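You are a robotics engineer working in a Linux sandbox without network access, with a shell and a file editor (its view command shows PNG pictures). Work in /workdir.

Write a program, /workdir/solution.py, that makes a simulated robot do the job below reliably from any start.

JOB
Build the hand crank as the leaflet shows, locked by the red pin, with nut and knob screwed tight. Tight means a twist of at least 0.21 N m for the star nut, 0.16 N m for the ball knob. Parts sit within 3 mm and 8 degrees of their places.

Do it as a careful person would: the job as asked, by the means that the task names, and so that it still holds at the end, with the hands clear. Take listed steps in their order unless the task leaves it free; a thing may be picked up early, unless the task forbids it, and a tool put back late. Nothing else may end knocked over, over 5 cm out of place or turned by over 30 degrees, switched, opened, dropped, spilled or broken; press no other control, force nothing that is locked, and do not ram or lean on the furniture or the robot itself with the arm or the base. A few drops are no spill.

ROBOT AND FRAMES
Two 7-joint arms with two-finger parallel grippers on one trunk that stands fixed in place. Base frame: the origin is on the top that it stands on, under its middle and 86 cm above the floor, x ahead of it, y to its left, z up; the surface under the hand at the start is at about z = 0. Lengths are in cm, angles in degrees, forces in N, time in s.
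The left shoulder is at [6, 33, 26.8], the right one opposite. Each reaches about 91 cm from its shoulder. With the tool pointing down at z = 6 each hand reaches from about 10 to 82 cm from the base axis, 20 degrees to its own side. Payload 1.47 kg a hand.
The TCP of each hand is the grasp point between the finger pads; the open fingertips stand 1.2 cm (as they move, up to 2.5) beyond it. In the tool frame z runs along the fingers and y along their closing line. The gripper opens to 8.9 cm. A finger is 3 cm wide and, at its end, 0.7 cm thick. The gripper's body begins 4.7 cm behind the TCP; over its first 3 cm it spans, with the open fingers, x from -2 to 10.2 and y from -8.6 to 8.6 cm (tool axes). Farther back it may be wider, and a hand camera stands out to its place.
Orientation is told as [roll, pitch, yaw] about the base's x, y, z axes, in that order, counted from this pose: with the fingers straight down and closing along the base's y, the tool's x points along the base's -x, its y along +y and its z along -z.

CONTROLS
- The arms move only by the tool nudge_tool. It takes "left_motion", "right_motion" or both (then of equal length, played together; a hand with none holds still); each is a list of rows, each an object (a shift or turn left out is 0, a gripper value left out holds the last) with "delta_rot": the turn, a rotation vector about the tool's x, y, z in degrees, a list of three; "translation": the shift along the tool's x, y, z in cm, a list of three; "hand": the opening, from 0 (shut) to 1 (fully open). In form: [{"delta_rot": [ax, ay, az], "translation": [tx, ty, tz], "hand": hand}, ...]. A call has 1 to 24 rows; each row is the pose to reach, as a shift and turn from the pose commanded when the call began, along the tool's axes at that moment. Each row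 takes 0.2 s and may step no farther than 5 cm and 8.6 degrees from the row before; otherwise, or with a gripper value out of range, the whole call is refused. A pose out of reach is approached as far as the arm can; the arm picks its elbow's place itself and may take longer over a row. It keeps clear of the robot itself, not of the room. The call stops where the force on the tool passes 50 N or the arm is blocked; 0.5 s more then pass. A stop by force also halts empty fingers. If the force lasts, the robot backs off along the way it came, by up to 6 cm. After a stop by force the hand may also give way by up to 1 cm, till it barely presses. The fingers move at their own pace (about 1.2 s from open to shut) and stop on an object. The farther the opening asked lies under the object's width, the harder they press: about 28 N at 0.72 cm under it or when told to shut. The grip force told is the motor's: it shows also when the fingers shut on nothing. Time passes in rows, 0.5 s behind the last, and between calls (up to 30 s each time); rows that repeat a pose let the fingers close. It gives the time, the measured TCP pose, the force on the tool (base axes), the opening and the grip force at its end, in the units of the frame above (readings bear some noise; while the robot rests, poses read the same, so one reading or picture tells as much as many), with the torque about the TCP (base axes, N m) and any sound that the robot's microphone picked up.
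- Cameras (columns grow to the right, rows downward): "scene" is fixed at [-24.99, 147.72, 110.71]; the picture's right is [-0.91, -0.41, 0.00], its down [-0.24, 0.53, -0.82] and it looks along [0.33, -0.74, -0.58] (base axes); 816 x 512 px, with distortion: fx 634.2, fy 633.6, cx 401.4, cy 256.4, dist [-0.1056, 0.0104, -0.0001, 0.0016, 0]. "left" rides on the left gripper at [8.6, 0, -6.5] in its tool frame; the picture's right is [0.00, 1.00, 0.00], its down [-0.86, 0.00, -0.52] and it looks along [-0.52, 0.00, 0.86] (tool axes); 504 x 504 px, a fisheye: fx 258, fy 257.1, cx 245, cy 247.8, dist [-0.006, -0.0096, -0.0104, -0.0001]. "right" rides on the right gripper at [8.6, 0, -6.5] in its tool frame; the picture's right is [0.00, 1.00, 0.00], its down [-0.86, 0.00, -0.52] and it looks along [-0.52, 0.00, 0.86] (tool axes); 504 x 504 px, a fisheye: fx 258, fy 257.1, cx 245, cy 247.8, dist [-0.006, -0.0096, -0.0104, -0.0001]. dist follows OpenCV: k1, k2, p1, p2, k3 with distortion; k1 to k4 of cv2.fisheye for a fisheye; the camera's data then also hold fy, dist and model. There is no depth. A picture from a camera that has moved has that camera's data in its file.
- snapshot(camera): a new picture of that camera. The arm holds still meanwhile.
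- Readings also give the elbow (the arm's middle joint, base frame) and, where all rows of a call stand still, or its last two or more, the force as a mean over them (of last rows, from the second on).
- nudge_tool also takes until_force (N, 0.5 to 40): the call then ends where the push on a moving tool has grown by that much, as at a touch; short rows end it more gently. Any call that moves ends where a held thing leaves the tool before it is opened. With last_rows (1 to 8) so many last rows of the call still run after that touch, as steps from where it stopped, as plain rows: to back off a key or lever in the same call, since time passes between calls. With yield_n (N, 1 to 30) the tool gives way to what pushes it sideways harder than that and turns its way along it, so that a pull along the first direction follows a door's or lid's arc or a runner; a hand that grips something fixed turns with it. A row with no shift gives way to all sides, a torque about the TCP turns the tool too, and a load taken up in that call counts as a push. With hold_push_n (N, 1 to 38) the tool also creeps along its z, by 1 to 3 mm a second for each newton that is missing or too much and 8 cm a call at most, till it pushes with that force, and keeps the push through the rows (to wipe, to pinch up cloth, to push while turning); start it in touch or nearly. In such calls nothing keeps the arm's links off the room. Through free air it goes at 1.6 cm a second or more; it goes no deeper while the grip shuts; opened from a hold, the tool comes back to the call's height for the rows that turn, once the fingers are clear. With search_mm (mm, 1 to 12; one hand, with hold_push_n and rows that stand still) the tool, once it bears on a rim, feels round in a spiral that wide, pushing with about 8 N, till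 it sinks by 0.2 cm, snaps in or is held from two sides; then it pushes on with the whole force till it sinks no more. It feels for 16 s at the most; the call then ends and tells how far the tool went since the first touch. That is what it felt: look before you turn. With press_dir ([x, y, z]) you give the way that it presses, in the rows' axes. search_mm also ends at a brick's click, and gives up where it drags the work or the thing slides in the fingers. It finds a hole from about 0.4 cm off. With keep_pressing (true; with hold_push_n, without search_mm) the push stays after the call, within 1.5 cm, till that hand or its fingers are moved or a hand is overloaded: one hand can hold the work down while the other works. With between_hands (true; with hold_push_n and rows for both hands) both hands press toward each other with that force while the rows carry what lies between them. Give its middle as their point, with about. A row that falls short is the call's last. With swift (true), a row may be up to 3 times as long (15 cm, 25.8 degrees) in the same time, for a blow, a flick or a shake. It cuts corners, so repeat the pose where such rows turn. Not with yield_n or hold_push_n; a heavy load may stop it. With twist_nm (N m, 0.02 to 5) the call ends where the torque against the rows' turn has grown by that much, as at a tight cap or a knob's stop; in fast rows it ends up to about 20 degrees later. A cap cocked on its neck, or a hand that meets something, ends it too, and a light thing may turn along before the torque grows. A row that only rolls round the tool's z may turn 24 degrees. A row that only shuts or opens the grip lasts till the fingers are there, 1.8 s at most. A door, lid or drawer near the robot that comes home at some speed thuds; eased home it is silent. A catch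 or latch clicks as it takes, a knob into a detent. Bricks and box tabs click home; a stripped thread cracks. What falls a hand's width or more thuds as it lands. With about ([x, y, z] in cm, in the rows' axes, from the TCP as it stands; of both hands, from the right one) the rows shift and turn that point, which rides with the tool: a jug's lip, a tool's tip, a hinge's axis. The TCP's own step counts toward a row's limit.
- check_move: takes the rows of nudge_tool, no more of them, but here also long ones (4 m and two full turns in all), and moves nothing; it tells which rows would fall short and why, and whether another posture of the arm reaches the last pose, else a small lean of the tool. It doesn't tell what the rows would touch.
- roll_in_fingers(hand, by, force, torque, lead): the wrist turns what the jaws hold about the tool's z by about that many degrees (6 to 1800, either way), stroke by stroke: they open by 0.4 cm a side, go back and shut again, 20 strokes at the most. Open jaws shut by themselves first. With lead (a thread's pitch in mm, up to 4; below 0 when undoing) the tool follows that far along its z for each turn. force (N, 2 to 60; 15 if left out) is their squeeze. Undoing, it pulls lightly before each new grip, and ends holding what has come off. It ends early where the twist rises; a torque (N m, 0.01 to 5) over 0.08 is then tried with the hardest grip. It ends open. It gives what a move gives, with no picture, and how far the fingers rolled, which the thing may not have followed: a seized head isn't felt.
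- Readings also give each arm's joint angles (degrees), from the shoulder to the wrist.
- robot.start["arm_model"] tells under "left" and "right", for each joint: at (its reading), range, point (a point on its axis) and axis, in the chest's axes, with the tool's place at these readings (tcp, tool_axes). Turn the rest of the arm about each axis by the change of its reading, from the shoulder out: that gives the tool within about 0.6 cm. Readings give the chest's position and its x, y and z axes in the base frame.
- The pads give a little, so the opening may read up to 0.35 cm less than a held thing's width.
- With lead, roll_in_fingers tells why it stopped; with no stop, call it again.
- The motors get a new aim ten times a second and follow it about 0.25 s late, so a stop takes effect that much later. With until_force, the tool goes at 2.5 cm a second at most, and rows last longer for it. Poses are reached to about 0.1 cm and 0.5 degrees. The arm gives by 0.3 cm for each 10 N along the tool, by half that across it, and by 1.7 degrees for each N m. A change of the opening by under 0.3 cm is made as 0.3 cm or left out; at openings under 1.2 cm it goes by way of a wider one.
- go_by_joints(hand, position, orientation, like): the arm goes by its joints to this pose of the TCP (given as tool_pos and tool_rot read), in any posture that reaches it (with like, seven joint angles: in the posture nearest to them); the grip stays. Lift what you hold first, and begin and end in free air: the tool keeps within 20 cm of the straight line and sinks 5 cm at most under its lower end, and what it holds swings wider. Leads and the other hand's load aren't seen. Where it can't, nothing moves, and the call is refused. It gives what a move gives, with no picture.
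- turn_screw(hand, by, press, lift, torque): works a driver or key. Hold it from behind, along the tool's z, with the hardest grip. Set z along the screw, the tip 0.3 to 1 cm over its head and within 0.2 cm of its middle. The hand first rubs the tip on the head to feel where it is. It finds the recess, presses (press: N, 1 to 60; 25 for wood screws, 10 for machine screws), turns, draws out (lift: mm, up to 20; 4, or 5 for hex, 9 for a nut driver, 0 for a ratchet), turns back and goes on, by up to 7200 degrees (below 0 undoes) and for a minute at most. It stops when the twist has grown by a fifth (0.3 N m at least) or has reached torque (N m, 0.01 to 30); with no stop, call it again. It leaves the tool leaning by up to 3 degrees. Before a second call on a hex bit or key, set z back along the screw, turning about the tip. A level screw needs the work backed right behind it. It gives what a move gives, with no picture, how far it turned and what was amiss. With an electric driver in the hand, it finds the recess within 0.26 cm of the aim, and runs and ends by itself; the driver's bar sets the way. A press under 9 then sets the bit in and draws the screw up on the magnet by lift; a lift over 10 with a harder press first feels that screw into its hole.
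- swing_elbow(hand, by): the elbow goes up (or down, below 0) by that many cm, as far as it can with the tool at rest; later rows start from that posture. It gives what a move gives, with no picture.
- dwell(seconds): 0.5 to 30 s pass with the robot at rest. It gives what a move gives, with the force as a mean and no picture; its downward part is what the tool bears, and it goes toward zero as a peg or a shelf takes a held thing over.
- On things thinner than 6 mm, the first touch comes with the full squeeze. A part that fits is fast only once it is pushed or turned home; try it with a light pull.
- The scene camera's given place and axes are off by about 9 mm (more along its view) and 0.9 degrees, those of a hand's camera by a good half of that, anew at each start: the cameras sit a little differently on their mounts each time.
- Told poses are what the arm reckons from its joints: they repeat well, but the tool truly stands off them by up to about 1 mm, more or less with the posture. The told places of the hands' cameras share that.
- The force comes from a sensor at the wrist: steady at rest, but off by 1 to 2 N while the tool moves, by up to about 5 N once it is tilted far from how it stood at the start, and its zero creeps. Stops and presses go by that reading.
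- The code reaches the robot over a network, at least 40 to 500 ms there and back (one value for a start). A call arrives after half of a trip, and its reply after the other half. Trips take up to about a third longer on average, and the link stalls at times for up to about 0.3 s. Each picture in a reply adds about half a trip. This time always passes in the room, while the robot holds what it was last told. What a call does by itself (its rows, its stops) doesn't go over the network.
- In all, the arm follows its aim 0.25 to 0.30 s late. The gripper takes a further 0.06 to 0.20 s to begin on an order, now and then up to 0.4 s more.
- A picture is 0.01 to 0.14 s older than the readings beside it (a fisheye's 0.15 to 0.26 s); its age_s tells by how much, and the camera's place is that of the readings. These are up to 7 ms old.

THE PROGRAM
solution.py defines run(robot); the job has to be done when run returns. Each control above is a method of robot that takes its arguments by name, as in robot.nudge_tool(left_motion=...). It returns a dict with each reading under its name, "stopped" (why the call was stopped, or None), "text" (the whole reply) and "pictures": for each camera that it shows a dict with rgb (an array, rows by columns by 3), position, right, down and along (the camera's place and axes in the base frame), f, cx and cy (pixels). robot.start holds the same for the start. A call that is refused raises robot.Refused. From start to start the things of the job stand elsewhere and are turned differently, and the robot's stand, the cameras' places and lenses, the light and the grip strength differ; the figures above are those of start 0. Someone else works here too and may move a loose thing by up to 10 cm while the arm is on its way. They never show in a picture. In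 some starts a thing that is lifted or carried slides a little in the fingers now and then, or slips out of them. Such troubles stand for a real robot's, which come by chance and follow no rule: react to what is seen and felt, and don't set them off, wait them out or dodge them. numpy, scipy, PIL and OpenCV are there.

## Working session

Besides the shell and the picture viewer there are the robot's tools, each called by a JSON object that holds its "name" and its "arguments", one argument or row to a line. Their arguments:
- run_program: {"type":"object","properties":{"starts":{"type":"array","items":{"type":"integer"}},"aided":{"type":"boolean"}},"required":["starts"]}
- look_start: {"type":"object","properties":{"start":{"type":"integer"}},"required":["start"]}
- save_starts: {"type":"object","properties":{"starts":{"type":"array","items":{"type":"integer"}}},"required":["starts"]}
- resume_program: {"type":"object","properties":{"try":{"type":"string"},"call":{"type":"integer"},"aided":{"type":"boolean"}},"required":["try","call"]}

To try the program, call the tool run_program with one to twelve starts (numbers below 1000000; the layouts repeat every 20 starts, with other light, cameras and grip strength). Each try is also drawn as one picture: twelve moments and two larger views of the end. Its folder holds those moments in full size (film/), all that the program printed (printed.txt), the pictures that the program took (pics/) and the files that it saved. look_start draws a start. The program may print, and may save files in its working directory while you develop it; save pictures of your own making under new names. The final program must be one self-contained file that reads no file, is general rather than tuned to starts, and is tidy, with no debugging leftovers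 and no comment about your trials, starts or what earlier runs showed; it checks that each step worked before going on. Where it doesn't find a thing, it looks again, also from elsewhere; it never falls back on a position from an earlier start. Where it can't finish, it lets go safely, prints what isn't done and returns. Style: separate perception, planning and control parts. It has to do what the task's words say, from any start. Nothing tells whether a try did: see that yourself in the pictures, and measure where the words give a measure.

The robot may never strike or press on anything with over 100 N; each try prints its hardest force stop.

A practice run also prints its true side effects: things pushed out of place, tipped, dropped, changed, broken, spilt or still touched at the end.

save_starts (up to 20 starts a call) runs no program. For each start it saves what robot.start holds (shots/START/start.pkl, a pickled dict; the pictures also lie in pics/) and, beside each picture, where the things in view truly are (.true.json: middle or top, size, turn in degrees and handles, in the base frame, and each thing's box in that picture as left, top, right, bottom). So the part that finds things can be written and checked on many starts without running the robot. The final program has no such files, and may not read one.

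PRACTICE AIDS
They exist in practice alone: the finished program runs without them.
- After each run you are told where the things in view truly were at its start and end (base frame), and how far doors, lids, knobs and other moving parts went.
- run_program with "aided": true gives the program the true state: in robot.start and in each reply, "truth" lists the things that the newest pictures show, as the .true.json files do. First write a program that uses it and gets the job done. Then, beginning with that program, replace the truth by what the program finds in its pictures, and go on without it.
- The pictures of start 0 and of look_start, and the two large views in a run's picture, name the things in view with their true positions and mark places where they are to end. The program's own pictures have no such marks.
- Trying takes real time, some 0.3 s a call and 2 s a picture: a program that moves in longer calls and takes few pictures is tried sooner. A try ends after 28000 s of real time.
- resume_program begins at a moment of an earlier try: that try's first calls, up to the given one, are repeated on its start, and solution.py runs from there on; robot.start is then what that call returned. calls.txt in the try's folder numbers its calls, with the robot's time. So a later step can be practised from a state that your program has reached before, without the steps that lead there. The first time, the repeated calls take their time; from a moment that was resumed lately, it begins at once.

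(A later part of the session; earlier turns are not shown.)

```bash
cd /workdir/dev/src; cat f_builder.py; cat x_debug.py x_drop.py
```

```text
@dataclass
class Load:
    """A part in the fingers."""
    part: Part
    origin: Pose        # where it was picked up
    hold: Pose          # its pose in the tool's frame
    seen: Pose          # that pose as one picture alone shows it; a change in this tells of a slide


class Builder:
    """Fits the parts one after another, and checks each before it goes on."""

    ATTEMPTS = 14
    STRAIGHT = 2.5      # a part is pressed or screwed only in fingers that lean less than this from its axis

    def __init__(self, robot):
        self.robot, self.hand = robot, Hand(robot, "left")
        self.fitter = Fitter(self.hand)
        self.scene = self.planner = self.load = None
        self.dropped = set()

    # Looking

    def look(self):
        view = View(self.hand.picture(), self.hand.pose, self.hand.gap)
        if self.scene:
            self.scene.correct([view])
        return view

    def look_from(self, poses):
        self.rise()
        self.hand.open(FULL_GAP)
        views = []
        for pose in poses:
            self.hand.move(pose)
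            views.append(self.look())
        return views

    def survey(self):
        """Clears the view, calibrates the camera, and finds the mount and the parts."""
        Hand(self.robot, "right").move(PARKED)
        self.hand.move(lookouts(LOOKOUTS[0])[0].at_height(28))
        views = self.look_from(lookouts(LOOKOUTS[0]))
        try:
            self.scene = Scene(views)
        except Trouble:
            views += self.look_from(lookouts(LOOKOUTS[1]))
            self.scene = Scene(views)
        self.planner = Planner(self.scene, self.hand.shoulder, self.hand.reaches)
        self.scene.set_board(self.feel_board(), views)
        for part in LEAFLET_ORDER:
            self.scene.locate(part, views)

    def feel_board(self):
        """The board's height, from a touch on the mount's bar."""
        hand, mount = self.hand, self.scene.mount
        hand.open(1.0)
        spot = Pose(mount.at([9.8, 0, BAR_TOP + finger_length(1.0)]), tool_axes(mount.yaw))
        self.travel(spot.shifted(UP * 1.4))
        if not hand.feel(spot.shifted(-UP * 1.4), 0.06, 2.0):
            raise Trouble("the mount was not felt where it was seen")
        return hand.pose.p[2] - finger_length(hand.gap) - BAR_TOP

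    def inspect(self, part):
        """Looks at a part's seat. True if the part is on it, or on the way down to it."""
        scene = self.scene
        views = self.look_from(seat_lookouts(seat_pose(part, scene.poses), scene.mount))
        if not scene.track_mount(views):
            raise Trouble("the mount is not where it was")
        if ARM in scene.fitted and not scene.track_arm(views):
            raise Trouble("the crank arm is not seen on the spindle")
        return scene.inspect(part, views)

    def search(self, part):
        """Looks for a part at its seat, then all round; other parts that have moved are found anew too."""
        scene = self.scene
        if part in self.dropped and self.inspect(part):
            return
        for group in LOOKOUTS:
            views = self.look_from(lookouts(group))
            scene.track_mount(views)
            for other in LEAFLET_ORDER[LEAFLET_ORDER.index(part) + 1:]:
                if other not in scene.fitted and not (other in scene.poses and scene.confirm(other, views)):
                    scene.locate(other, views)
            if scene.locate(part, views, part in self.dropped):
                return
        raise Trouble("it is nowhere to be seen")

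    # Moving parts about

    def way_to(self, goal):
        load = [self.load.hold.at(self.load.part.solid.skin)] if self.load else []
        return overpass(self.hand.aim, goal, self.scene.board, self.hand.shoulder, load)

    def rise(self):
        """Draws the hand up out of the work, and stands it upright if it leans far."""
        if self.scene:
            for pose in self.way_to(self.hand.aim)[:2]:
                self.hand.move(pose, 1.5)

    def travel(self, goal):
        """Goes up, over the work, and carefully down to the goal."""
        hand = self.hand
        way = self.way_to(goal)
        for pose in way:
            hand.move(pose, 1.5 if pose is way[0] else 2.5)
        if way[-1].p[2] > goal.p[2] + 0.01 and hand.feel(goal, 1.0, 6.0):
            raise Trouble("something is in the hand's way")
        hand.settle(goal)

    def pick(self, part, plan):
        """Grips a part as planned, after a last look at it from close by."""
        hand, scene, gap = self.hand, self.scene, part.width + OPEN_BY
        scene.poses[part], grasp = plan.origin, plan.origin @ plan.hold.inverse()
        lift = plan.origin.at(part.solid.skin)[:, 2].max() + 1.0 - grasp.at(finger_corners(gap))[:, 2].min()
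        self.planner.failed.append(grasp)
        hand.open(gap)
        self.travel(grasp.shifted(UP * lift))
        if not scene.on_seat(part, plan.origin) and not scene.confirm(part, [self.look()]):
            raise Trouble("it is no longer where it was")
        grasp = scene.poses[part] @ plan.hold.inverse()
        hand.settle(grasp.shifted(UP * lift))
        self.reach_down(grasp, part.width)
        hand.shut()
        if abs(hand.gap - part.width) > 0.4:
            hand.open(gap)
            raise Trouble("the fingers missed it")
        view = self.look()
        scene.poses[part] = view.tool @ squared(part, view.tool.inverse() @ scene.poses[part], hand.gap)
        scene.confirm(part, [view], 0.2)
        origin = scene.poses.pop(part)
        hold = squared(part, view.tool.inverse() @ origin, hand.gap)
        self.load = Load(part, origin, hold, scene.in_hand(part, hold, view)[0])
        self.dropped.add(part)

    def reach_down(self, grasp, width):
        """Lowers the open fingers round a part; where they are to close along the board, they feel for it."""
        hand = self.hand
        low = clearance(grasp.at(finger_corners(width)), self.scene.mount) < 0.15
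        if hand.feel(grasp.shifted(-UP * 0.5 * low), 0.25, 4.0):
            if hand.pose.p[2] > grasp.p[2] + 0.3:
                raise Trouble("the fingers met something beside it")
            growth = (finger_length(width) - finger_length(hand.gap)) * -grasp.axis[2]
            grasp = grasp.at_height(hand.pose.p[2] + growth)
        hand.settle(grasp)

    def check_hold(self, view):
        """Follows a slide of the part in the fingers."""
        load = self.load
        if abs(self.hand.gap - load.part.width) > 0.6:
            raise Slipped("it is no longer in the fingers")
        seen, match = self.scene.in_hand(load.part, load.seen, view, slid=True)
        if match < 0.5:
            raise Trouble("it is not seen in the fingers as it should be")
        if np.linalg.norm(seen.p - load.seen.p) > 0.13 or angle_between(seen.axis, load.seen.axis) > 3.5:
            load.hold, load.seen = squared(load.part, seen @ load.seen.inverse() @ load.hold, self.hand.gap), seen

    def release(self):
        part, hold, self.load = self.load.part, self.load.hold, None
        self.scene.poses[part] = self.hand.pose @ hold
        self.planner.failed.clear()
        self.hand.open(part.width + 1.2)
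        self.rise()

    def put_down(self, goal):
        tool = goal @ self.load.hold.inverse()
        self.travel(tool.shifted(UP * (2.0 + SHANK * (self.load.part is PIN))))
        self.hand.feel(tool.shifted(-UP * 0.8), 0.2)
        self.release()

    def free_hand(self):
        """Leaves a held part on its way down to its seat, or else where it came from, and draws back."""
        hand, load = self.hand, self.load
        if load and self.scene.on_seat(load.part, hand.pose @ load.hold):
            self.release()
        elif load:
            try:
                self.put_down(load.origin)
            except Slipped:
                self.load = None
            except Trouble:
                hand.feel(hand.aim.at_height(self.scene.board), 0.5)
                self.release()
        self.rise()

    # Fitting

    def aim(self, spin):
        """Brings the held part over its seat, as a picture shows both; gives the part's goal."""
        scene, load = self.scene, self.load

        def over(height):
            return seat_pose(load.part, scene.poses) @ spin @ Pose(UP * (load.part.entry + height)) @ load.hold.inverse()

        self.travel(over(1.6))
        view = self.look()
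        self.check_hold(view)
        held = (load.part.solid, view.tool @ load.hold)
        scene.track_mount([view], held)
        if load.part in (PIN, KNOB):
            scene.track_arm([view], held)
        self.hand.settle(over(1.6))
        self.hand.settle(over(0.5))
        return seat_pose(load.part, scene.poses) @ spin

    def height_over(self, goal):
        return ((self.hand.pose @ self.load.hold).p - goal.p) @ goal.axis

    def lower(self, goal):
        """Feels the held part down towards its goal, and round any rim on the way. True once it is on."""
        hand, part, hold = self.hand, self.load.part, self.load.hold
        for searches in range(4):
            hand.feel(hand.aim.shifted(-goal.axis * (max(self.height_over(goal) - part.thread, 0) + 0.5)), 0.12)
            height = self.height_over(goal)
            fingers_bear = part is STEEL and hold_lean(hold) > 8 and height < 1.0
            if height < max(part.thread + part.slack, part.rim - 0.15) or fingers_bear or searches == 3:
                break
            self.fitter.find_hole(hold, goal)
        return self.height_over(goal) < part.entry - 0.25

    def press(self, goal, zero):
        """Presses the held part home; the sprocket with the fingertips on its shoulder."""
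        hand, load = self.hand, self.load
        if load.part is SPROCKET:
            hand.open(SPROCKET.width + 0.5)
            hand.settle(Pose(hand.pose.p, (goal @ load.hold.inverse()).R))
            zero = hand.force
            hand.feel(hand.aim.shifted(-UP * (self.height_over(goal) + 0.8)), 0.08, 2.0)
            hand.shut()
            load.hold = Pose([0, 0, finger_length(SPROCKET.width) + SPROCKET_SHOULDER], load.hold.R)
        tool = goal @ load.hold.inverse()
        self.fitter.press_home(tool.R, 3.0, zero, tool.p[2])

    def screw(self):
        """Screws the held part down. True if it then holds its torque."""
        part = self.load.part
        self.fitter.screw_down(part, self.hand.pose)
        return self.fitter.tighten(part) > 0.9 * part.twist

    def attempt(self, part):
        """One go at a part from where it is. True if it then sits in its place, and tight if it is screwed."""
        hand, scene = self.hand, self.scene
        if part not in scene.poses:
            self.search(part)
        begun = scene.on_seat(part, scene.poses[part])
        if begun and scene.at_home(part) and not part.twist:
            return True
        awkward = part in (BRONZE, STEEL) or scene.poses[part].tilt > 8
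        if awkward and not begun and len(self.planner.failed) > 1 and self.drag_out(part):
            return False
        plan = self.planner.to_seat(part, hand.aim)
        if not plan:
            self.rearrange(part)
            return False
        spin = seat_pose(part, scene.poses).inverse() @ plan.goal
        self.pick(part, plan)
        goal = plan.goal
        if begun and not (part.pressed or part.twist):
            hand.settle(goal.shifted(UP * (self.height_over(goal) + 0.4)) @ self.load.hold.inverse())
        for tries in range(3):
            if tries or not begun:
                goal = self.aim(spin)
            zero = hand.force
            if self.lower(goal):
                break
        else:
            raise Trouble("it does not go on")
        straight, tight = hold_lean(self.load.hold) < self.STRAIGHT, not part.twist
        if straight and part.pressed and part.slack < self.height_over(goal) < part.rim:
            self.press(goal, zero)
        if straight and part.twist:
            tight = self.screw()
        felt = not part.twist and abs(self.height_over(goal)) < 0.22
        self.release()
        if not self.inspect(part):
            raise Trouble("it is not seen on its seat")
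        return tight and scene.at_home(part, felt)

    def rearrange(self, part):
        """Sets a part down, or else drags it, so that it is easier to take to its seat."""
        plan = self.planner.to_better_rest(part, self.hand.aim)
        if plan:
            self.pick(part, plan)
            self.put_down(plan.goal)
            del self.scene.poses[part]
        elif not self.drag_out(part):
            raise Trouble("it can't be gripped where it lies")

    def drag_out(self, part):
        """Drags a part into the open with the shut fingers. False if there is no way to."""
        plan = self.planner.drag(part, self.hand.aim)
        if plan:
            tool, shift = plan
            self.planner.failed.clear()
            self.dropped.add(part)
            self.hand.shut()
            self.travel(tool.shifted(UP * 1.5))
            self.hand.feel(tool.shifted(-UP * 0.5), 0.15, 2.0)
            self.fitter.drag(shift)
            del self.scene.poses[part]
        return bool(plan)

    def install(self, part):
        """Tries a part until it sits; after any trouble it first frees the hand and looks for the part anew."""
        troubled = False
        for _ in range(self.ATTEMPTS):
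            try:
                if troubled:
                    self.free_hand()
                    self.scene.poses.pop(part, None)
                    troubled = False
                if self.attempt(part):
                    return
            except Trouble as trouble:
                print(f"{part.name}: {trouble}")
                troubled = True
                if isinstance(trouble, Slipped):
                    self.load = None
        raise Trouble(f"the {part.name} could not be fitted")

    def align_arm(self):
        """Centres the crank arm over the red hole by closing the fingers on its bar. True if it had to."""
        hand, scene = self.hand, self.scene
        for tries in range(16):
            off = wrap(scene.poses[ARM].yaw - scene.mount.yaw)
            if abs(off) < (0.8 if tries < 2 else 1.6):
                return tries > 0
            step = np.clip(off, -12, 12)
            bar = scene.poses[ARM].turned(UP * -step)
            hand.open(4.0 + 0.36 * abs(step))
            self.travel(Pose(bar.at([9.3, 0, 0.2 + finger_length(1.9)]), tool_axes(bar.yaw)))
            hand.open(1.8)
            hand.open(4.0)
            self.inspect(ARM)
        raise Trouble("the crank arm could not be turned over the red hole")

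    def build(self):
        self.survey()
        for part in LEAFLET_ORDER:
            turned = part in (STEEL, PIN) and self.align_arm()
            self.install(part)
            self.scene.fitted.append(part)
            if part is PIN and turned:
                self.install(NUT)
        if not (self.inspect(PIN) and self.scene.at_home(PIN)):
            self.install(PIN)

    def finish(self):
        """Lets go, takes the hand away, and tells what is left undone."""
        try:
            if self.scene:
                self.free_hand()
                self.look_from(lookouts(LOOKOUTS[0])[1:2])
        except (Trouble, self.robot.Refused) as trouble:
            print(f"The hand could not be taken away: {trouble}")
        undone = [part.name for part in LEAFLET_ORDER if not (self.scene and part in self.scene.fitted)]
        print("Not fitted: " + ", ".join(undone) if undone else "The crank is built, locked and screwed tight.")


def run(robot):
    builder = Builder(robot)
    try:
        builder.build()
    except (Trouble, robot.Refused) as trouble:
        print(f"Stopped: {trouble}")
    finally:
        builder.finish()


import pickle, time, traceback, sys
LOG = []
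np.set_printoptions(precision=2, suppress=True, linewidth=170)
TRUE = {BRONZE: 'bronze thrust', BUSHING: 'brass bushing', SPROCKET: 'chain sprocket', ARM: 'crank arm', STEEL: 'steel top', NUT: 'star nut', PIN: 'lock pin', KNOB: 'ball knob', MOUNT: 'crank mount'}
CENTRE = {BRONZE: [0, 0, .2], BUSHING: [0, 0, 1.9], SPROCKET: [0, 0, 1.85], ARM: [5.8, 0, 1.25], STEEL: [0, 0, .15], NUT: [0, 0, .8], PIN: [0, 0, 3.4], KNOB: [0, 0, 2.07], MOUNT: [5, 0, 4.8]}
class D: b = None; truth = {}; f = open('dbg.txt', 'w')
def log(*a):
    print('%4d' % D.b.hand.reading['clock'], *a, file=D.f, flush=True)
def show(part, pose):
    if pose is None: return None
    s = '%s t%.1f y%.1f' % (pose.at(CENTRE[part]), pose.tilt, pose.yaw if pose.tilt < 15 else bearing(pose.axis))
    t = D.truth.get(part)
    return s + (' TRUE d%s t%s y%s' % (pose.at(CENTRE[part]) - t['centre'], t['tilt'], t['yaw']) if t else '')
def after(cls, name, fn):
    old = getattr(cls, name)
    def new(self, *a, **k):
        t = time.process_time(); r = old(self, *a, **k); t = time.process_time() - t
        m = fn(self, r, *a)
        if m: log(name, *m, '(%.0fs)' % t if t > 3 else '')
        return r
    setattr(cls, name, new)
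def _picture(self):
    self.follow([self.aim] * 2)
    r = self.robot.snapshot(camera=self.side); p = r['pictures'][self.side]
    D.truth = {part: t for part in TRUE for t in r.get('truth', []) if TRUE[part] in t['name']}
    f = sys._getframe(2); tag = f.f_code.co_name + '/' + f.f_back.f_code.co_name
    sc = D.b.scene
    LOG.append(dict(tag=tag, cam={k: v for k, v in p.items() if k != 'rgb'}, tool=(self.pose.p, self.pose.R), gap=self.gap, truth=r.get('truth', []), clock=self.reading['clock'],
                    part=getattr(D, 'part', None), scene=sc and dict(mounting=(sc.mounting.p, sc.mounting.R), poses={q.name: (P.p, P.R) for q, P in sc.poses.items()}, fitted=[q.name for q in sc.fitted], stands=[([q.name for q in TRUE if q.stand is s][0], P.p, P.R) for s, P in sc.stands]),
                    load=D.b.load and dict(hold=(D.b.load.hold.p, D.b.load.hold.R), seen=(D.b.load.seen.p, D.b.load.seen.R))))
    return p
Hand.picture = _picture
_judge = Scene._judge
def judge(self, part, pose, edges, views):
    D.sure = _judge(self, part, pose, edges, views); D.edges = edges; return D.sure
Scene._judge = judge
after(Scene, '_find', lambda s, r, part, *a: (part.name, len(a), '%.2f' % r.sure, show(part, r.pose)))
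after(Scene, 'confirm', lambda s, r, part, v, *a: len(v) == 1 and (part.name, r, '%.2f/%.2f' % (D.sure, D.edges), show(part, s.poses[part])))
after(Scene, 'inspect', lambda s, r, part, *a: (part.name, r, '%.2f/%.2f' % (D.sure, D.edges), r and (seat_pose(part, s.poses).inverse().at(s.poses[part].p), show(part, s.poses[part]))))
after(Scene, 'track_mount', lambda s, r, *a: (not r or D.truth) and (r, show(MOUNT, s.mount)))
after(Scene, 'track_arm', lambda s, r, *a: (r, show(ARM, s.poses[ARM])))
after(Scene, 'in_hand', lambda s, r, part, hold, *a: ('%.2f' % r[1], r[0].p - hold.p, turn_vector(r[0].R @ hold.R.T).round(1)))
after(Builder, 'feel_board', lambda s, r: ('%.2f seen %.2f' % (r, s.scene.board),))
after(Builder, 'check_hold', lambda s, r, v: (show(s.load.part, v.tool @ s.load.hold), s.hand.gap))
after(Builder, 'lower', lambda s, r, goal: (r, '%.2f' % s.height_over(goal), goal.inverse().at((s.hand.pose @ s.load.hold).p)[:2], s.hand.force))
after(Builder, 'press', lambda s, r, goal, z: ('%.2f' % s.height_over(goal),))
after(Builder, 'align_arm', lambda s, r: r and (r,))
after(Fitter, 'find_hole', lambda s, r, hold, goal: (goal.inverse().at((s.hand.pose @ hold).p),))
after(Fitter, 'push', lambda s, r, *a: (s.hand.pose.p, s.hand.force, 'home %.2f' % (a[3] + .6)))
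after(Fitter, 'screw_down', lambda s, r, *a: ('%.2f' % r, s.hand.reading['stopped']))
after(Fitter, 'tighten', lambda s, r, *a: ('%.2f' % r, s.hand.gap))
def _plan(s, r, part, *a):
    n, D.checks = D.checks, 0
    if not r: return (part.name, None, n)
    g, t = r.origin @ r.hold.inverse(), r.goal @ r.hold.inverse()
    return (part.name, 'lean %.0f at %s goal t%.0f grasp %s y%.0f l%.0f release y%.0f l%.0f checks %d' % (hold_lean(r.hold), r.hold.at(UP * part.grip) - UP * finger_length(part.width), r.goal.tilt, g.p, tool_yaw(g.R), 180 - g.tilt, tool_yaw(t.R), 180 - t.tilt, n))
after(Planner, 'transfer', _plan)
after(Planner, 'drag', lambda s, r, part, *a: (part.name, r and (r[0].p, tool_yaw(r[0].R), 180 - r[0].tilt, r[1])))
D.checks = 0
after(Hand, 'reaches', lambda s, r, g: setattr(D, 'checks', D.checks + 1))
_attempt = Builder.attempt
def attempt(self, part):
    D.part = part.name; log('=====', part.name, 'pic', len(LOG))
    try: return _attempt(self, part)
    except Trouble as e:
        log('TROUBLE', e, self.hand.pose.p, self.hand.gap, self.hand.reading['text'][:160] if 'short' in str(e) else ''); raise
Builder.attempt = attempt
_init = Builder.__init__
def init(self, robot): _init(self, robot); D.b = self
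Builder.__init__ = init
_run = run
def run(robot):
    try: _run(robot)
    except Exception: print(traceback.format_exc()[-900:])
    finally: pickle.dump(LOG, open('log.pkl', 'wb'))


SALT = 2
CHANCE = {BRONZE: .25, BUSHING: .3, SPROCKET: .3, ARM: .25, STEEL: .45, NUT: .45, PIN: .5, KNOB: .6}
Builder.ATTEMPTS = 8
_travel = Builder.travel
def travel(self, goal):
    h = self.hand
    if not hasattr(D, 'rng'):
        D.rng = np.random.default_rng(int(abs(self.robot.start['left_tool_pos'][0] * 100 + self.robot.start['right_tool_pos'][1] * 10000)) + SALT); D.done = set()
    if self.load and self.load.part not in D.done:
        part = self.load.part; D.done.add(part)
        if D.rng.random() < CHANCE[part]:
            *way, over = self.way_to(goal); f = D.rng.random(); lift = D.rng.random() < 0.55
            if lift: poses = h.line(way[0], 1.5); f = 0.25 + 0.75 * f
            else:
                for pose in way: h.move(pose, 1.5)
                poses = h.line(over, 2.5)
            k = min(int(f * len(poses)), 20)
            rows = h._rows((poses + poses[-1:] * 3)[:k + 3])
            for r in rows[max(k - 1, 0):]: r['hand'] = (part.width + 0.5) / FULL_GAP
            try: h.call('nudge_tool', left_motion=rows)
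            except Slipped: pass
            h.shut(); self.robot.dwell(seconds=1.5)
            t = [t for t in self.robot.snapshot(camera='scene').get('truth', []) if TRUE[part] in t['name']]
            log('DROPPED', part.name, 'lift' if lift else 'carry', 'f %.2f' % f, t and (t[0]['centre'], t[0]['tilt'], t[0]['yaw']), 'mount', self.scene.mount.p)
            raise Slipped('dropped')
    return _travel(self, goal)
Builder.travel = travel
```

```bash
cd /workdir/dev/src; cat c_perception.py
```

```text
# =============================================================================
# Perception
# =============================================================================

# Each colour is a stroke in the plane of log(red / green) and log(blue / green), counted from the
# colour of the wood: its two ends, its width, and the range of its log brightness.
COLOURS = {
    "blue": ((-0.62, 0.76), (-0.33, 0.55), 0.16, (-2.0, 1.0)),
    "grey": ((-0.26, 0.29), (-0.15, 0.17), 0.08, (-0.8, 2.0)),
    "black": ((-0.22, 0.28), (-0.08, 0.05), 0.12, (-4.0, -0.45)),
    "red": ((0.35, 0.2), (0.9, 0.05), 0.16, (-2.0, 1.0)),
    "orange": ((0.28, -0.03), (0.55, -0.75), 0.1, (-2.0, 1.0)),
    "bronze": ((0.15, -0.19), (0.28, -0.42), 0.07, (-0.8, 1.0)),
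    "brass": ((0.01, -0.29), (0.15, -1.1), 0.12, (-2.0, 1.5)),
}


class View:
    """A picture of the hand's fisheye camera, with the hand's pose and opening at that time."""

    def __init__(self, picture, tool, gap):
        self.rgb, self.tool, self.gap = picture["rgb"], tool, gap
        self.told = Pose(picture["position"], np.stack([picture["right"], picture["down"], picture["along"]], 1))
        self.camera = self.told
        self.focal, self.middle = np.array([picture["f"], picture["fy"]]), np.array([picture["cx"], picture["cy"]])
        self.bulge = np.r_[picture["dist"][3::-1], 1.0]
        light = self.rgb.astype(np.float32)
        self.tone = cv2.GaussianBlur(light / np.median(light[100:300, 130:370]), (0, 0), 0.6)
        logs = np.log(cv2.GaussianBlur(light, (0, 0), 1.0) + 4)
        self.hue, self.brightness = logs[..., ::2] - logs[..., 1:2], logs.mean(-1)
        self.brightness -= np.median(self.brightness[60:280, 130:370])
        self.wood = np.median(self.hue[60:280, 130:370], (0, 1))
        self.likenesses = {}

    def likeness(self, colour):
        """How much each pixel looks like the colour, from 0 to 1."""
        if colour not in self.likenesses:
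            first, last, width, (darkest, brightest) = COLOURS[colour]
            stroke, hue = np.subtract(last, first), self.hue - self.wood - first
            off = np.linalg.norm(hue - np.clip(hue @ stroke / (stroke @ stroke), 0, 1)[..., None] * stroke, axis=-1)
            lit = np.clip(np.minimum(self.brightness - darkest, brightest - self.brightness) / 0.3 + 0.5, 0, 1)
            self.likenesses[colour] = np.float32(np.clip(2 - off / width / 0.75, 0, 1) * lit)
        return self.likenesses[colour]

    def unhidden(self):
        """1 in the pixels that show the room, 0 in those that show the hand or nothing."""
        pixels = np.stack(np.meshgrid(*(np.arange(2, size, 4) for size in self.rgb.shape[1::-1])), -1)
        seen = self.shows(self.camera.at(self.rays(pixels.reshape(-1, 2)) * 30)).reshape(pixels.shape[:2])
        return cv2.resize(cv2.erode(np.float32(seen), np.ones((3, 3))), self.rgb.shape[1::-1])

    def project(self, points):
        local = (points - self.camera.p) @ self.camera.R
        radius = np.hypot(local[..., 0], local[..., 1]) + 1e-9
        angle = np.minimum(np.arctan2(radius, local[..., 2]), 1.3)
        return self.middle + self.focal * local[..., :2] * (angle * np.polyval(self.bulge, angle ** 2) / radius)[..., None]

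    def rays(self, pixels):
        """Unit rays through the pixels, in the camera's own axes."""
        plane = (pixels - self.middle) / self.focal
        bent = angle = np.linalg.norm(plane, axis=-1, keepdims=True) + 1e-9
        for _ in range(6):
            angle = bent / np.polyval(self.bulge, angle ** 2)
        return np.concatenate([plane / bent * np.sin(angle), np.cos(angle)], -1)

    def sample(self, image, pixels):
        """The image at an array of pixels."""
        rows = pixels.reshape(-1, pixels.shape[-2], 2).astype(np.float32)
        return cv2.remap(image, rows, None, cv2.INTER_LINEAR).reshape(pixels.shape[:-1] + image.shape[2:])

    def shows(self, points, things=()):
        """Which points lie in the picture, hidden neither by the hand nor by things (solid, pose)."""
        pixels = self.project(points)
        seen = ((np.linalg.norm(pixels - self.middle, axis=1) < 260) & (pixels.min(1) > 6)
                & (pixels < np.array(self.rgb.shape[1::-1]) - 7).all(1))
        tool = self.tool.inverse()
        eye, ends = tool.at(self.camera.p), tool.at(points)
        lengths = np.linalg.norm(ends - eye, axis=1)
        path = eye + unit(ends - eye)[:, None] * np.minimum(np.arange(4, 15, 0.35), lengths[:, None])[..., None]
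        seen &= (np.minimum(finger_distance(path, self.gap, 1.8), palm_distance(path)) > 0).all(1)
        back = unit(self.camera.p - points)
        for solid, pose in things:
            offset = pose.at(solid.centre) - points
            near = np.flatnonzero(seen & (np.linalg.norm(np.cross(offset, back), axis=1) < solid.reach))
            middle = (offset[near] * back[near]).sum(1, keepdims=True)
            steps = np.maximum(middle + np.arange(-solid.reach, solid.reach, 0.2), 0.05)
            path = pose.inverse().at(points[near, None] + back[near, None] * steps[..., None])
            seen[near] = (solid.stuff(path) == BORE).all(1)
        return seen


def calibrate(views, height):
    """The pose of the camera in its told frame, from surface marks seen at different turns of the hand.

    Turns about the upright tool can't tell how high the camera sits; that is left to a touch.
    """
    sift, matcher, marks, pairs = cv2.SIFT_create(contrastThreshold=0.008), cv2.BFMatcher(), [], []
    span = np.arange(-26, 26, 1 / 12)
    for view in views:
        under = (view.camera.p + view.tool.p)[:2] / 2
        ground = np.stack([*np.meshgrid(span + under[0], span + under[1]), np.full((len(span),) * 2, height)], -1)
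        plan = cv2.cvtColor(view.sample(view.rgb, view.project(ground)), cv2.COLOR_RGB2GRAY)
        keys, traits = sift.detectAndCompute(plan, None)
        spots = np.c_[np.array([key.pt for key in keys]) / 12 + span[0] + under, np.full(len(keys), height)]
        clear = view.shows(spots)
        marks.append((spots[clear], traits[clear], view.rays(view.project(spots[clear]))))
    for (i, a), (j, b) in itertools.combinations(enumerate(marks), 2):
        for best, second in matcher.knnMatch(a[1], b[1], k=2):
            if (best.distance < 0.7 * second.distance
                    and np.linalg.norm(a[0][best.queryIdx] - b[0][best.trainIdx]) < 4):
                pairs.append([i, j, *a[2][best.queryIdx], *b[2][best.trainIdx]])
    if len(pairs) < 60:
        raise Trouble("too few marks were seen to calibrate the hand camera")
    pairs = np.array(pairs)
    first, second = pairs[:, :2].T.astype(int)

    pixels_per_cm = views[0].focal[0] / np.mean([view.told.p[2] - height for view in views])

    level = (views[0].told.R.T @ views[0].tool.R)[:, :2]

    def misses(x):
        cameras = [view.told @ Pose(level @ x[:2], turn(x[2:])) for view in views]
        places, axes = np.array([c.p for c in cameras]), np.array([c.R for c in cameras])
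        a = np.einsum("nij,nj->ni", axes[first], pairs[:, 2:5])
        b = np.einsum("nij,nj->ni", axes[second], pairs[:, 5:8])
        apart = ((places[second] - places[first]) * unit(np.cross(a, b))).sum(1)
        return np.r_[apart * pixels_per_cm, x / 0.5]

    x = least_squares(misses, np.zeros(5), loss="cauchy", f_scale=0.7).x
    return Pose(level @ x[:2], turn(x[2:]))


class Outline:
    """A part's visible edges in some views, matched to the edges in the pictures."""

    CLEAR_EDGE = 0.09       # change of tone per pixel that counts as a full edge

    def __init__(self, part, pose, views, others=(), axes=np.eye(3)):
        solid, self.pivot, self.axes, self.samples = part.solid, UP * part.grip, axes, []
        for view in views:
            rows = solid.contours(pose.inverse().at(view.camera.p))
            rows = rows[np.unique(view.project(pose.at(rows[:, 0])) // 1.6 @ [1, 1000], return_index=True)[1]]
            rows = rows[view.shows(pose.at(rows[:, 0] + 0.14 * rows[:, 2]), [(solid, pose), *others])]
            if len(rows) >= 12:
                self.samples.append((view, rows[:, 0], rows[:, 1]))

    def displaced(self, pose, change):
        """The pose shifted along the axes, and turned about them at the part's grip."""
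        return pose.turned(self.axes @ change[3:], pose.at(self.pivot)).shifted(self.axes @ change[:3])

    def profiles(self, pose, reach):
        """Edge strength across each sample in half pixels, and how the sample moves with the pose."""
        offsets = np.arange(-reach - 0.5, reach + 0.6, 0.5)
        strengths, motions = [], []
        for view, points, tangents in self.samples:
            pixels = view.project(pose.at(points))
            along = unit(view.project(pose.at(points + 0.02 * tangents)) - pixels)
            across = along[:, ::-1] * [1, -1]
            lines = pixels[:, None] + across[:, None] * offsets[:, None]
            tone = sum(view.sample(view.tone, lines + along[:, None] * side) for side in (-1, 0, 1)) / 3
            slope = (tone[:, 2:] - tone[:, :-2]) / (tone.mean((1, 2), keepdims=True) + 0.25)
            grey = slope.mean(-1, keepdims=True)
            strengths.append(np.sqrt(grey[..., 0] ** 2 + 2 * ((slope - grey) ** 2).sum(-1)))
            motions.append(np.stack([((view.project(self.displaced(pose, step).at(points)) - pixels) * across).sum(1)
                                     for step in np.eye(6) * 0.01], 1) / 0.01)
        return offsets[1:-1], np.vstack(strengths), np.vstack(motions)

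    def slide(self, pose, spread):
        """The best of many poses within the spread."""
        offsets, strength, motion = self.profiles(pose, 14)
        gain = cv2.GaussianBlur(np.minimum(strength / self.CLEAR_EDGE, 1), (9, 1), 1.8)
        gain -= gain.mean(1, keepdims=True)
        pick = slice(None, None, len(gain) // 400 + 1)
        gain, motion = gain[pick], motion[pick]
        random, best = np.random.default_rng(0), np.zeros(6)
        for scale in (1.0, 0.4):
            trials = best + random.normal(size=(1200, 6)) * spread * scale * random.random((1200, 1)) ** 0.3
            trials[0] = best
            columns = np.clip(np.round((trials @ motion.T - offsets[0]) * 2).astype(int), 0, len(offsets) - 1)
            merit = gain[np.arange(len(gain)), columns].mean(1)
            best = trials[np.argmax(merit - 0.008 * ((trials / (spread + 1e-9)) ** 2).sum(1))]
        return self.displaced(pose, best)

    def snap(self, pose, start, spread, width):
        """One least-squares step towards the edges within about width pixels, held to start by the spread."""
        offsets, strength, motion = self.profiles(pose, 4)
        inner = strength[:, 1:-1]
        peaks = (inner >= strength[:, :-2]) & (inner > strength[:, 2:])
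        merit = peaks * np.sqrt(inner / self.CLEAR_EDGE) * np.exp(-0.5 * (offsets[1:-1] / width) ** 2)
        rows, column = np.arange(len(merit)), merit.argmax(1)
        left, top, right = (strength[rows, column + step] for step in range(3))
        misses = offsets[column + 1] + np.clip(0.25 * (right - left) / (2 * top - left - right + 1e-9), -0.25, 0.25)
        weights = np.minimum(top / self.CLEAR_EDGE, 1) ** 2 * (merit[rows, column] > 0)
        drift = np.ravel([pose.at(self.pivot) - start.at(self.pivot), turn_vector(pose.R @ start.R.T)] @ self.axes)
        stiffness, change = 1 / (spread + 1e-4) ** 2, np.zeros(6)
        for _ in range(4):
            weighted = motion.T * weights / (1 + ((misses - motion @ change) / (0.5 * width)) ** 2) * 0.5
            change = np.linalg.solve(weighted @ motion + np.diag(stiffness), weighted @ misses - stiffness * drift)
        return self.displaced(pose, change)

    def matches(self, pose):
        """How well each sample lies on an edge, from 0 to 1: one that stands out, and at its crest."""
        offsets, strength, _ = self.profiles(pose, 4)
        on, crest = (strength[:, np.abs(offsets) <= reach].max(1) for reach in (0.5, 2.0))
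        height = (on - np.percentile(strength, 30, axis=1)) / self.CLEAR_EDGE
        return np.clip(height / 0.6, 0, 1) * np.clip(2.5 * on / (crest + 1e-9) - 1.25, 0, 1)


def fit(part, start, views, spread, others=(), axes=np.eye(3)):
    """The pose near start whose edges match the pictures best, and that match.

    The spread tells how far the part may shift along and turn about the three axes.
    """
    spread = np.array(spread, float)
    outline = Outline(part, start, views, others, axes)
    if not outline.samples:
        return start, 0.0
    pose = outline.slide(start, spread)
    outline = Outline(part, pose, views, others, axes)
    if not outline.samples:
        return start, 0.0
    for width in (2.5, 2.0, 1.5, 1.2, 1.0):
        pose = outline.snap(pose, start, spread, width)
    return pose, float(outline.matches(pose).mean())


def colour_match(part, poses, views, stuffs=(MAIN,)):
    """For each pose, the share of the part that has the right colour in the pictures."""
    shares = []
    for stuff in stuffs:
        colour = {MAIN: part.colour, METAL: "grey", DARK: "black"}[stuff]
        points = np.array([pose.at(part.solid.cores[stuff]) for pose in poses])
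        right = seen = 0.0
        for view in views:
            pixels = view.project(points)
            unhidden = view.sample(view.unhidden, pixels)
            right, seen = right + (view.sample(view.likeness(colour), pixels) * unhidden).sum(1), seen + unhidden.sum(1)
        shares.append(right / (seen + 5))
    return np.average(shares, 0, [part.solid.bulk[stuff] for stuff in stuffs])


def colour_spots(part, views, low, high, count=4):
    """The places in a box at which several views show a patch of the part's colour and size."""
    grid = np.stack(np.meshgrid(*(np.arange(a, b, 0.5) for a, b in zip(low, high)), indexing="ij"), -1)
    votes = voters = 0.0
    for view in views:
        pixels, ranges = view.project(grid), np.linalg.norm(grid - view.camera.p, axis=-1)
        likeness, sizes = view.likeness(part.colour) * view.unhidden, view.focal[0] * part.patch / ranges
        weight, patch = view.sample(view.unhidden, pixels) * np.minimum(30 / ranges, 1) ** 2, 0.0
        for size in 4 * 1.5 ** np.arange(7):
            share = np.maximum(1 - np.abs(np.log(sizes / size)) / math.log(1.5), 0)
            if share.any():
                inner, outer = (cv2.GaussianBlur(likeness, (0, 0), size * scale) for scale in (0.6, 1.4))
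                patch = patch + share * view.sample(inner - outer, pixels)
        votes, voters = votes + weight * patch, voters + weight
    score, spots = votes / (voters + 1.0), []
    while len(spots) < count and score.max() > 0.04:
        spots.append(grid.reshape(-1, 3)[score.argmax()])
        score[np.linalg.norm((grid - spots[-1]) * [1, 1, 0.4], axis=-1) < 2.0] = 0
    return spots


def colour_climb(part, pose, views):
    """The pose nearby, at the same tilt, at which the part's colours match best."""
    random, centre = np.random.default_rng(0), part.solid.centre
    for scale in (1.0, 0.6, 0.3):
        steps = random.normal(size=(80, 4)) * [0.5, 0.5, 0.2, 5.0] * scale
        trials = [pose] + [pose.turned(UP * step[3], pose.at(centre)).shifted(step[:3]) for step in steps]
        pose = trials[np.argmax(colour_match(part, trials, views, list(part.solid.cores)))]
    return pose


def attitudes(part, rest):
    """The turns at which the part may lie with this (roll, pitch)."""
    roll, pitch = rest
    if roll == 0 and pitch % 180 == 0:
        return [turn(UP * yaw) @ turn(EY * pitch) for yaw in np.arange(0, part.period or 1, 10)]
    spins = np.arange(0, part.period, 15) if 0 < part.period < 360 else [0]
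    return [turn(UP * yaw) @ turn(EY * pitch) @ turn(EX * roll) @ turn(UP * spin)
            for yaw in np.arange(0, 360, 15) for spin in spins]


def leeway(part, shift, lift, lean, spin):
    """A spread for a fit; an upright round part has no spin to tell."""
    return [shift, shift, lift, lean, lean, spin if part.period or lean > 6 else 0.0]


@dataclass
class Finding:
    """A pose in which a part may lie."""
    pose: Pose = None
    sure: float = 0.0
    edges: int = 0          # how many samples of its edges the pictures show

    @property
    def upright(self):
        return self.pose is not None and self.pose.tilt < 0.1

    def rank(self):
        """For a choice between places. An upright pose has fewer ways to fit, so it gets a little in advance."""
        return self.sure + 0.04 * self.upright

    def evidence(self):
        """For a choice between attitudes at one place, where the one that explains more edges wins."""
        return (self.rank() - 0.4) * self.edges


class Scene:
    """What is known of the work: the poses of the mount and the parts, kept up from pictures."""

    def __init__(self, views):
        self.mounting = calibrate(views, BOARD_THICKNESS)
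        self.wood = np.median([view.wood for view in views], 0)
        self.poses, self.stands, self.fitted = {}, [], []
        self.correct(views)
        level = BOARD_THICKNESS + BAR_TOP
        mount = self._find(MOUNT, views, colour_spots(MOUNT, views, [10, -20, level - 1.5], [55, 70, level + 1.6]))
        if mount.sure < MOUNT.sure:
            raise Trouble("the mount was not seen")
        self.poses[MOUNT] = mount.pose

    @property
    def mount(self):
        return self.poses[MOUNT]

    @property
    def board(self):
        return self.mount.p[2]

    def correct(self, views):
        """Gives the views the camera's true pose, and the colour that wood has in it."""
        for view in views:
            view.camera, view.wood = view.told @ self.mounting, self.wood

    def set_board(self, height, views):
        """Takes the felt height of the board; what the pictures got wrong is the camera's height."""
        self.mounting = self.mounting.shifted(views[0].told.R.T @ UP * (height - self.board))
        self.correct(views)
        self.poses[MOUNT] = self.mount.at_height(height)
        self.track_mount(views)
        self.stands.append((MOUNT.stand, self.mount))

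    def things(self, *without):
        """All that stands about, as (solid, pose)."""
        return [(part.solid, pose) for part, pose in self.poses.items() if part not in without] + self.stands

    def on_seat(self, part, pose):
        """Whether the part, so posed, is on its way down to its seat."""
        offset = seat_pose(part, self.poses).inverse().at(pose.p)
        return np.hypot(*offset[:2]) < 0.6 and -0.6 < offset[2] < part.entry - 0.2 and pose.tilt < 25

    def at_home(self, part, felt=False):
        """Whether the part was last seen sitting in its place; a touch that felt it there tells its height best."""
        seat, pose = seat_pose(part, self.poses), self.poses[part]
        offset = seat.inverse().at(pose.p)
        centred = part is not STEEL or np.hypot(*offset[:2]) < 0.13    # no other part has play on its seat
        return centred and offset[2] < (0.5 if felt else 0.25) and angle_between(pose.axis, seat.axis) < 7

    def track_mount(self, views, *load):
        """Follows the mount, which has some play in its frame, and with it all that is on it."""
        for shift in (0.15, 0.6):
            pose, match = fit(MOUNT, self.mount, views, leeway(MOUNT, shift, 0, 0, 4 * shift),
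                              [*self.things(MOUNT), *load])
            if match > 0.65:
                change = pose @ self.mount.inverse()
                self.poses.update({MOUNT: pose} | {part: change @ self.poses[part] for part in self.fitted})
                return True
        return False

    def track_arm(self, views, *load):
        """Follows the crank arm as it turns on the spindle, and droops over the edge of the sprocket's hub."""
        others, last = [*self.things(ARM), *load], self.poses[ARM]
        droop = math.asin(-last.R[2, 0])
        hub = Pose(self.mount.at(UP * (ARM.seat + SPROCKET_HUB * abs(droop))),
                   turn(UP * last.yaw) @ turn(EY * math.degrees(droop)))
        for turns in ([0], np.arange(-180, 180, 8)):
            poses = [hub.turned(UP * yaw) for yaw in turns]
            start = poses[np.argmax(colour_match(ARM, poses, views))]
            pose, match = fit(ARM, start, views, [0.04, 0.04, 0, 0, 1.0, 4.0], others, start.R)
            if match > 0.65:
                self.poses[ARM] = pose
                return True
        return False

    def confirm(self, part, views, shift=0.3):
        """Fits a part anew where it was last seen. False if it is no longer there."""
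        last = self.poses[part]
        free = last.tilt > 0.1
        pose, edges = fit(part, last, views, leeway(part, shift, 0.03 * free, 3.0 * free, 4.0), self.things(part))
        if self._judge(part, pose, edges, views) < min(part.sure, 0.6):
            return False
        self.poses[part] = pose
        return True

    def inspect(self, part, views):
        """Looks for a part on its seat or on the way down to it. False if it is not there."""
        seat, others = seat_pose(part, self.poses), self.things(part)
        spins = np.arange(0, part.period, 20) if part is NUT else [0]
        fits = [fit(part, seat @ Pose.upright(UP * height, spin), views, leeway(part, 0.1, 0.3, 3.0, 8.0), others)
                for height in np.arange(0, part.entry, 0.6) for spin in spins]
        pose, edges = max(fits, key=lambda found: found[1])
        pose, edges = fit(part, pose, views, leeway(part, 0.1, 0.2, 3.0, 3.0), others)
        if self._judge(part, pose, edges, views) < part.sure:
            return False
        if part is not ARM and angle_between(pose.axis, seat.axis) < 6:
            pose = Pose(pose.p, align(pose.axis, seat.axis) @ pose.R)
        if part in (BRONZE, STEEL) and pose.p[2] < seat.p[2] + 0.45:
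            pose = pose.at_height(seat.p[2])    # a washer's two rims look alike, so its height is told no finer
        self.poses[part] = pose
        return True

    def locate(self, part, views, dropped=False):
        """Looks for a loose part on and round the board. False if it is not seen."""
        self.poses.pop(part, None)
        corners = self.mount.at([[x, y, 0] for x, _ in BOARD_CORNERS for _, y in BOARD_CORNERS])
        low, high = corners.min(0) - [8, 12, 0], corners.max(0) + [2, 12, 0]
        spot = part.spots[0][1]
        places = colour_spots(part, views, low + UP * (spot - 0.5), high + UP * (spot + part.raised + 0.6))
        best = self._find(part, views, places)
        if dropped or best.sure < part.sure + 0.15:
            places = colour_spots(part, views, low - UP * BOARD_THICKNESS, high + UP * (spot + 8)) + places
            best = self._find(part, views, places, part.fallen)
        if best.sure < part.sure + 0.15 and part is STEEL:      # its colour doesn't stand out on the mount's plate
            places = self.mount.at([[x, y, 1.0] for x in np.arange(-3, 14, 1.2) for y in (-3.0, 3.0)])
            best = max(best, self._find(part, views, places), key=Finding.rank)
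        if best.sure < part.sure:
            return False
        self.stands += self._new_stand(part, best.pose)
        self.poses[part] = best.pose
        return True

    def in_hand(self, part, hold, view, slid=False):
        """The part's pose in the tool's frame as one picture shows it, and how well that matches."""
        spread, others = [0.3, 0.08, 0.3, 1.0, 5.0, 3.0 if part.period else 0.0], self.things(part)
        changes = [(0, 0, 0)] + [(0.6, 0, 0), (-0.6, 0, 0), (0, 0.6, 0), (0, 0, 14), (0, 0, -14)] * slid
        fits = [fit(part, view.tool @ hold.turned(EY * swing, hold.at(UP * part.grip)).shifted([x, 0, z]),
                    [view], spread, others, view.tool.R) for x, z, swing in changes]
        pose, match = max(fits, key=lambda found: found[1] + 0.06 * (found is fits[0]))
        return view.tool.inverse() @ pose, match

    def _new_stand(self, part, pose):
        """The part's stand as a list of (solid, pose), if that is not known yet and the part is posed as on it."""
        unknown = part.stand and not any(solid is part.stand for solid, _ in self.stands)
        if unknown and pose.tilt < 0.1 and abs(pose.p[2] - self.board - part.raised) < 0.35:
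            return [(part.stand, Pose(pose.at_height(self.board + part.raised).p, self.mount.R))]
        return []

    def _judge(self, part, pose, edges, views):
        """How sure it is that the part lies so: by its edges, its colour, and the room that is there for it."""
        taken = inside(pose.at(part.solid.cores[MAIN]), self.things(part)).mean()
        return edges * min(colour_match(part, [pose], views)[0] / 0.28, 1) * np.clip(1.6 - 2 * taken, 0, 1)

    def _rested(self, part, pose, others):
        """The pose let down or raised onto what lies under it, or None if it hangs in the air."""
        points = pose.at(part.solid.skin)
        gap = clearance(points, self.mount)
        drops = np.arange(-0.4, 0.5, 0.04)
        sunk = inside(points - UP * drops[:, None, None], others).sum(1)
        touching = drops[sunk > sunk[0] + 2]
        if touching.size and pose.tilt < 0.1:
            gap = min(gap, touching[0] - 0.02)
        if gap < 0.4:
            return pose.shifted(-UP * gap)
        return pose if touching.size else None

    def _refine(self, part, pose, views):
        """The Finding nearby in which the part rests as the pictures show it."""
        others, fallen = self.things(part), pose.tilt > 0.1
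        pose, _ = fit(part, pose, views, leeway(part, 0.4, 0.4, 10.0 * fallen, 8.0), others)
        if part is not MOUNT:
            others += self._new_stand(part, pose)
        pose, edges = fit(part, pose, views, leeway(part, 0.2, 0.2, 8.0 * fallen, 4.0), others)
        rested = pose if part is MOUNT else self._rested(part, pose, others)
        if rested is None:
            edges *= 0.7
        elif rested is not pose:
            pose, edges = fit(part, rested, views, leeway(part, 0.1, 0.0, 1.5 * fallen, 2.0), others)
        count = sum(len(points) for _, points, _ in Outline(part, pose, views, others).samples)
        return Finding(pose, self._judge(part, pose, edges, views), count)

    def _find_at(self, part, views, place, fallen):
        """The best Finding with a patch of the part's colour at this place, upright or fallen."""
        found = []
        for rest in [(0, 0), *fallen]:
            poses = [Pose(place - axes @ [x, 0, z], axes) for axes in attitudes(part, rest) for x, z in part.spots]
            ranking = np.argsort(-colour_match(part, poses, views, list(part.solid.cores)))
            for pose in [poses[index] for index in ranking[:6 if any(rest) else 3]]:
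                found.append(self._refine(part, colour_climb(part, pose, views) if part is ARM else pose, views))
        best = max(found, key=Finding.evidence)
        turns = (0, 30, 60) if part is SPROCKET else (0,)       # its teeth fit at each of these
        return max(best, *(self._refine(part, best.pose @ Pose.upright([0, 0, 0], spin), views) for spin in turns),
                   key=Finding.evidence)

    def _find(self, part, views, places, fallen=()):
        """The best Finding at any of the places."""
        found, tried = [Finding()], []
        for place in places:
            near = sorted((view for view in views if view.shows(place[None])[0]),
                          key=lambda view: np.linalg.norm(view.camera.p - place))[:4]
            if len(near) > 1 and all(np.linalg.norm(place - other) > 0.8 for other in tried):
                found.append(self._find_at(part, near, place, fallen))
                tried.append(place)
                if found[-1].sure > 0.8:
                    tried.extend(found[-1].pose.at(part.solid.skin))
        return max(found, key=Finding.rank)
```

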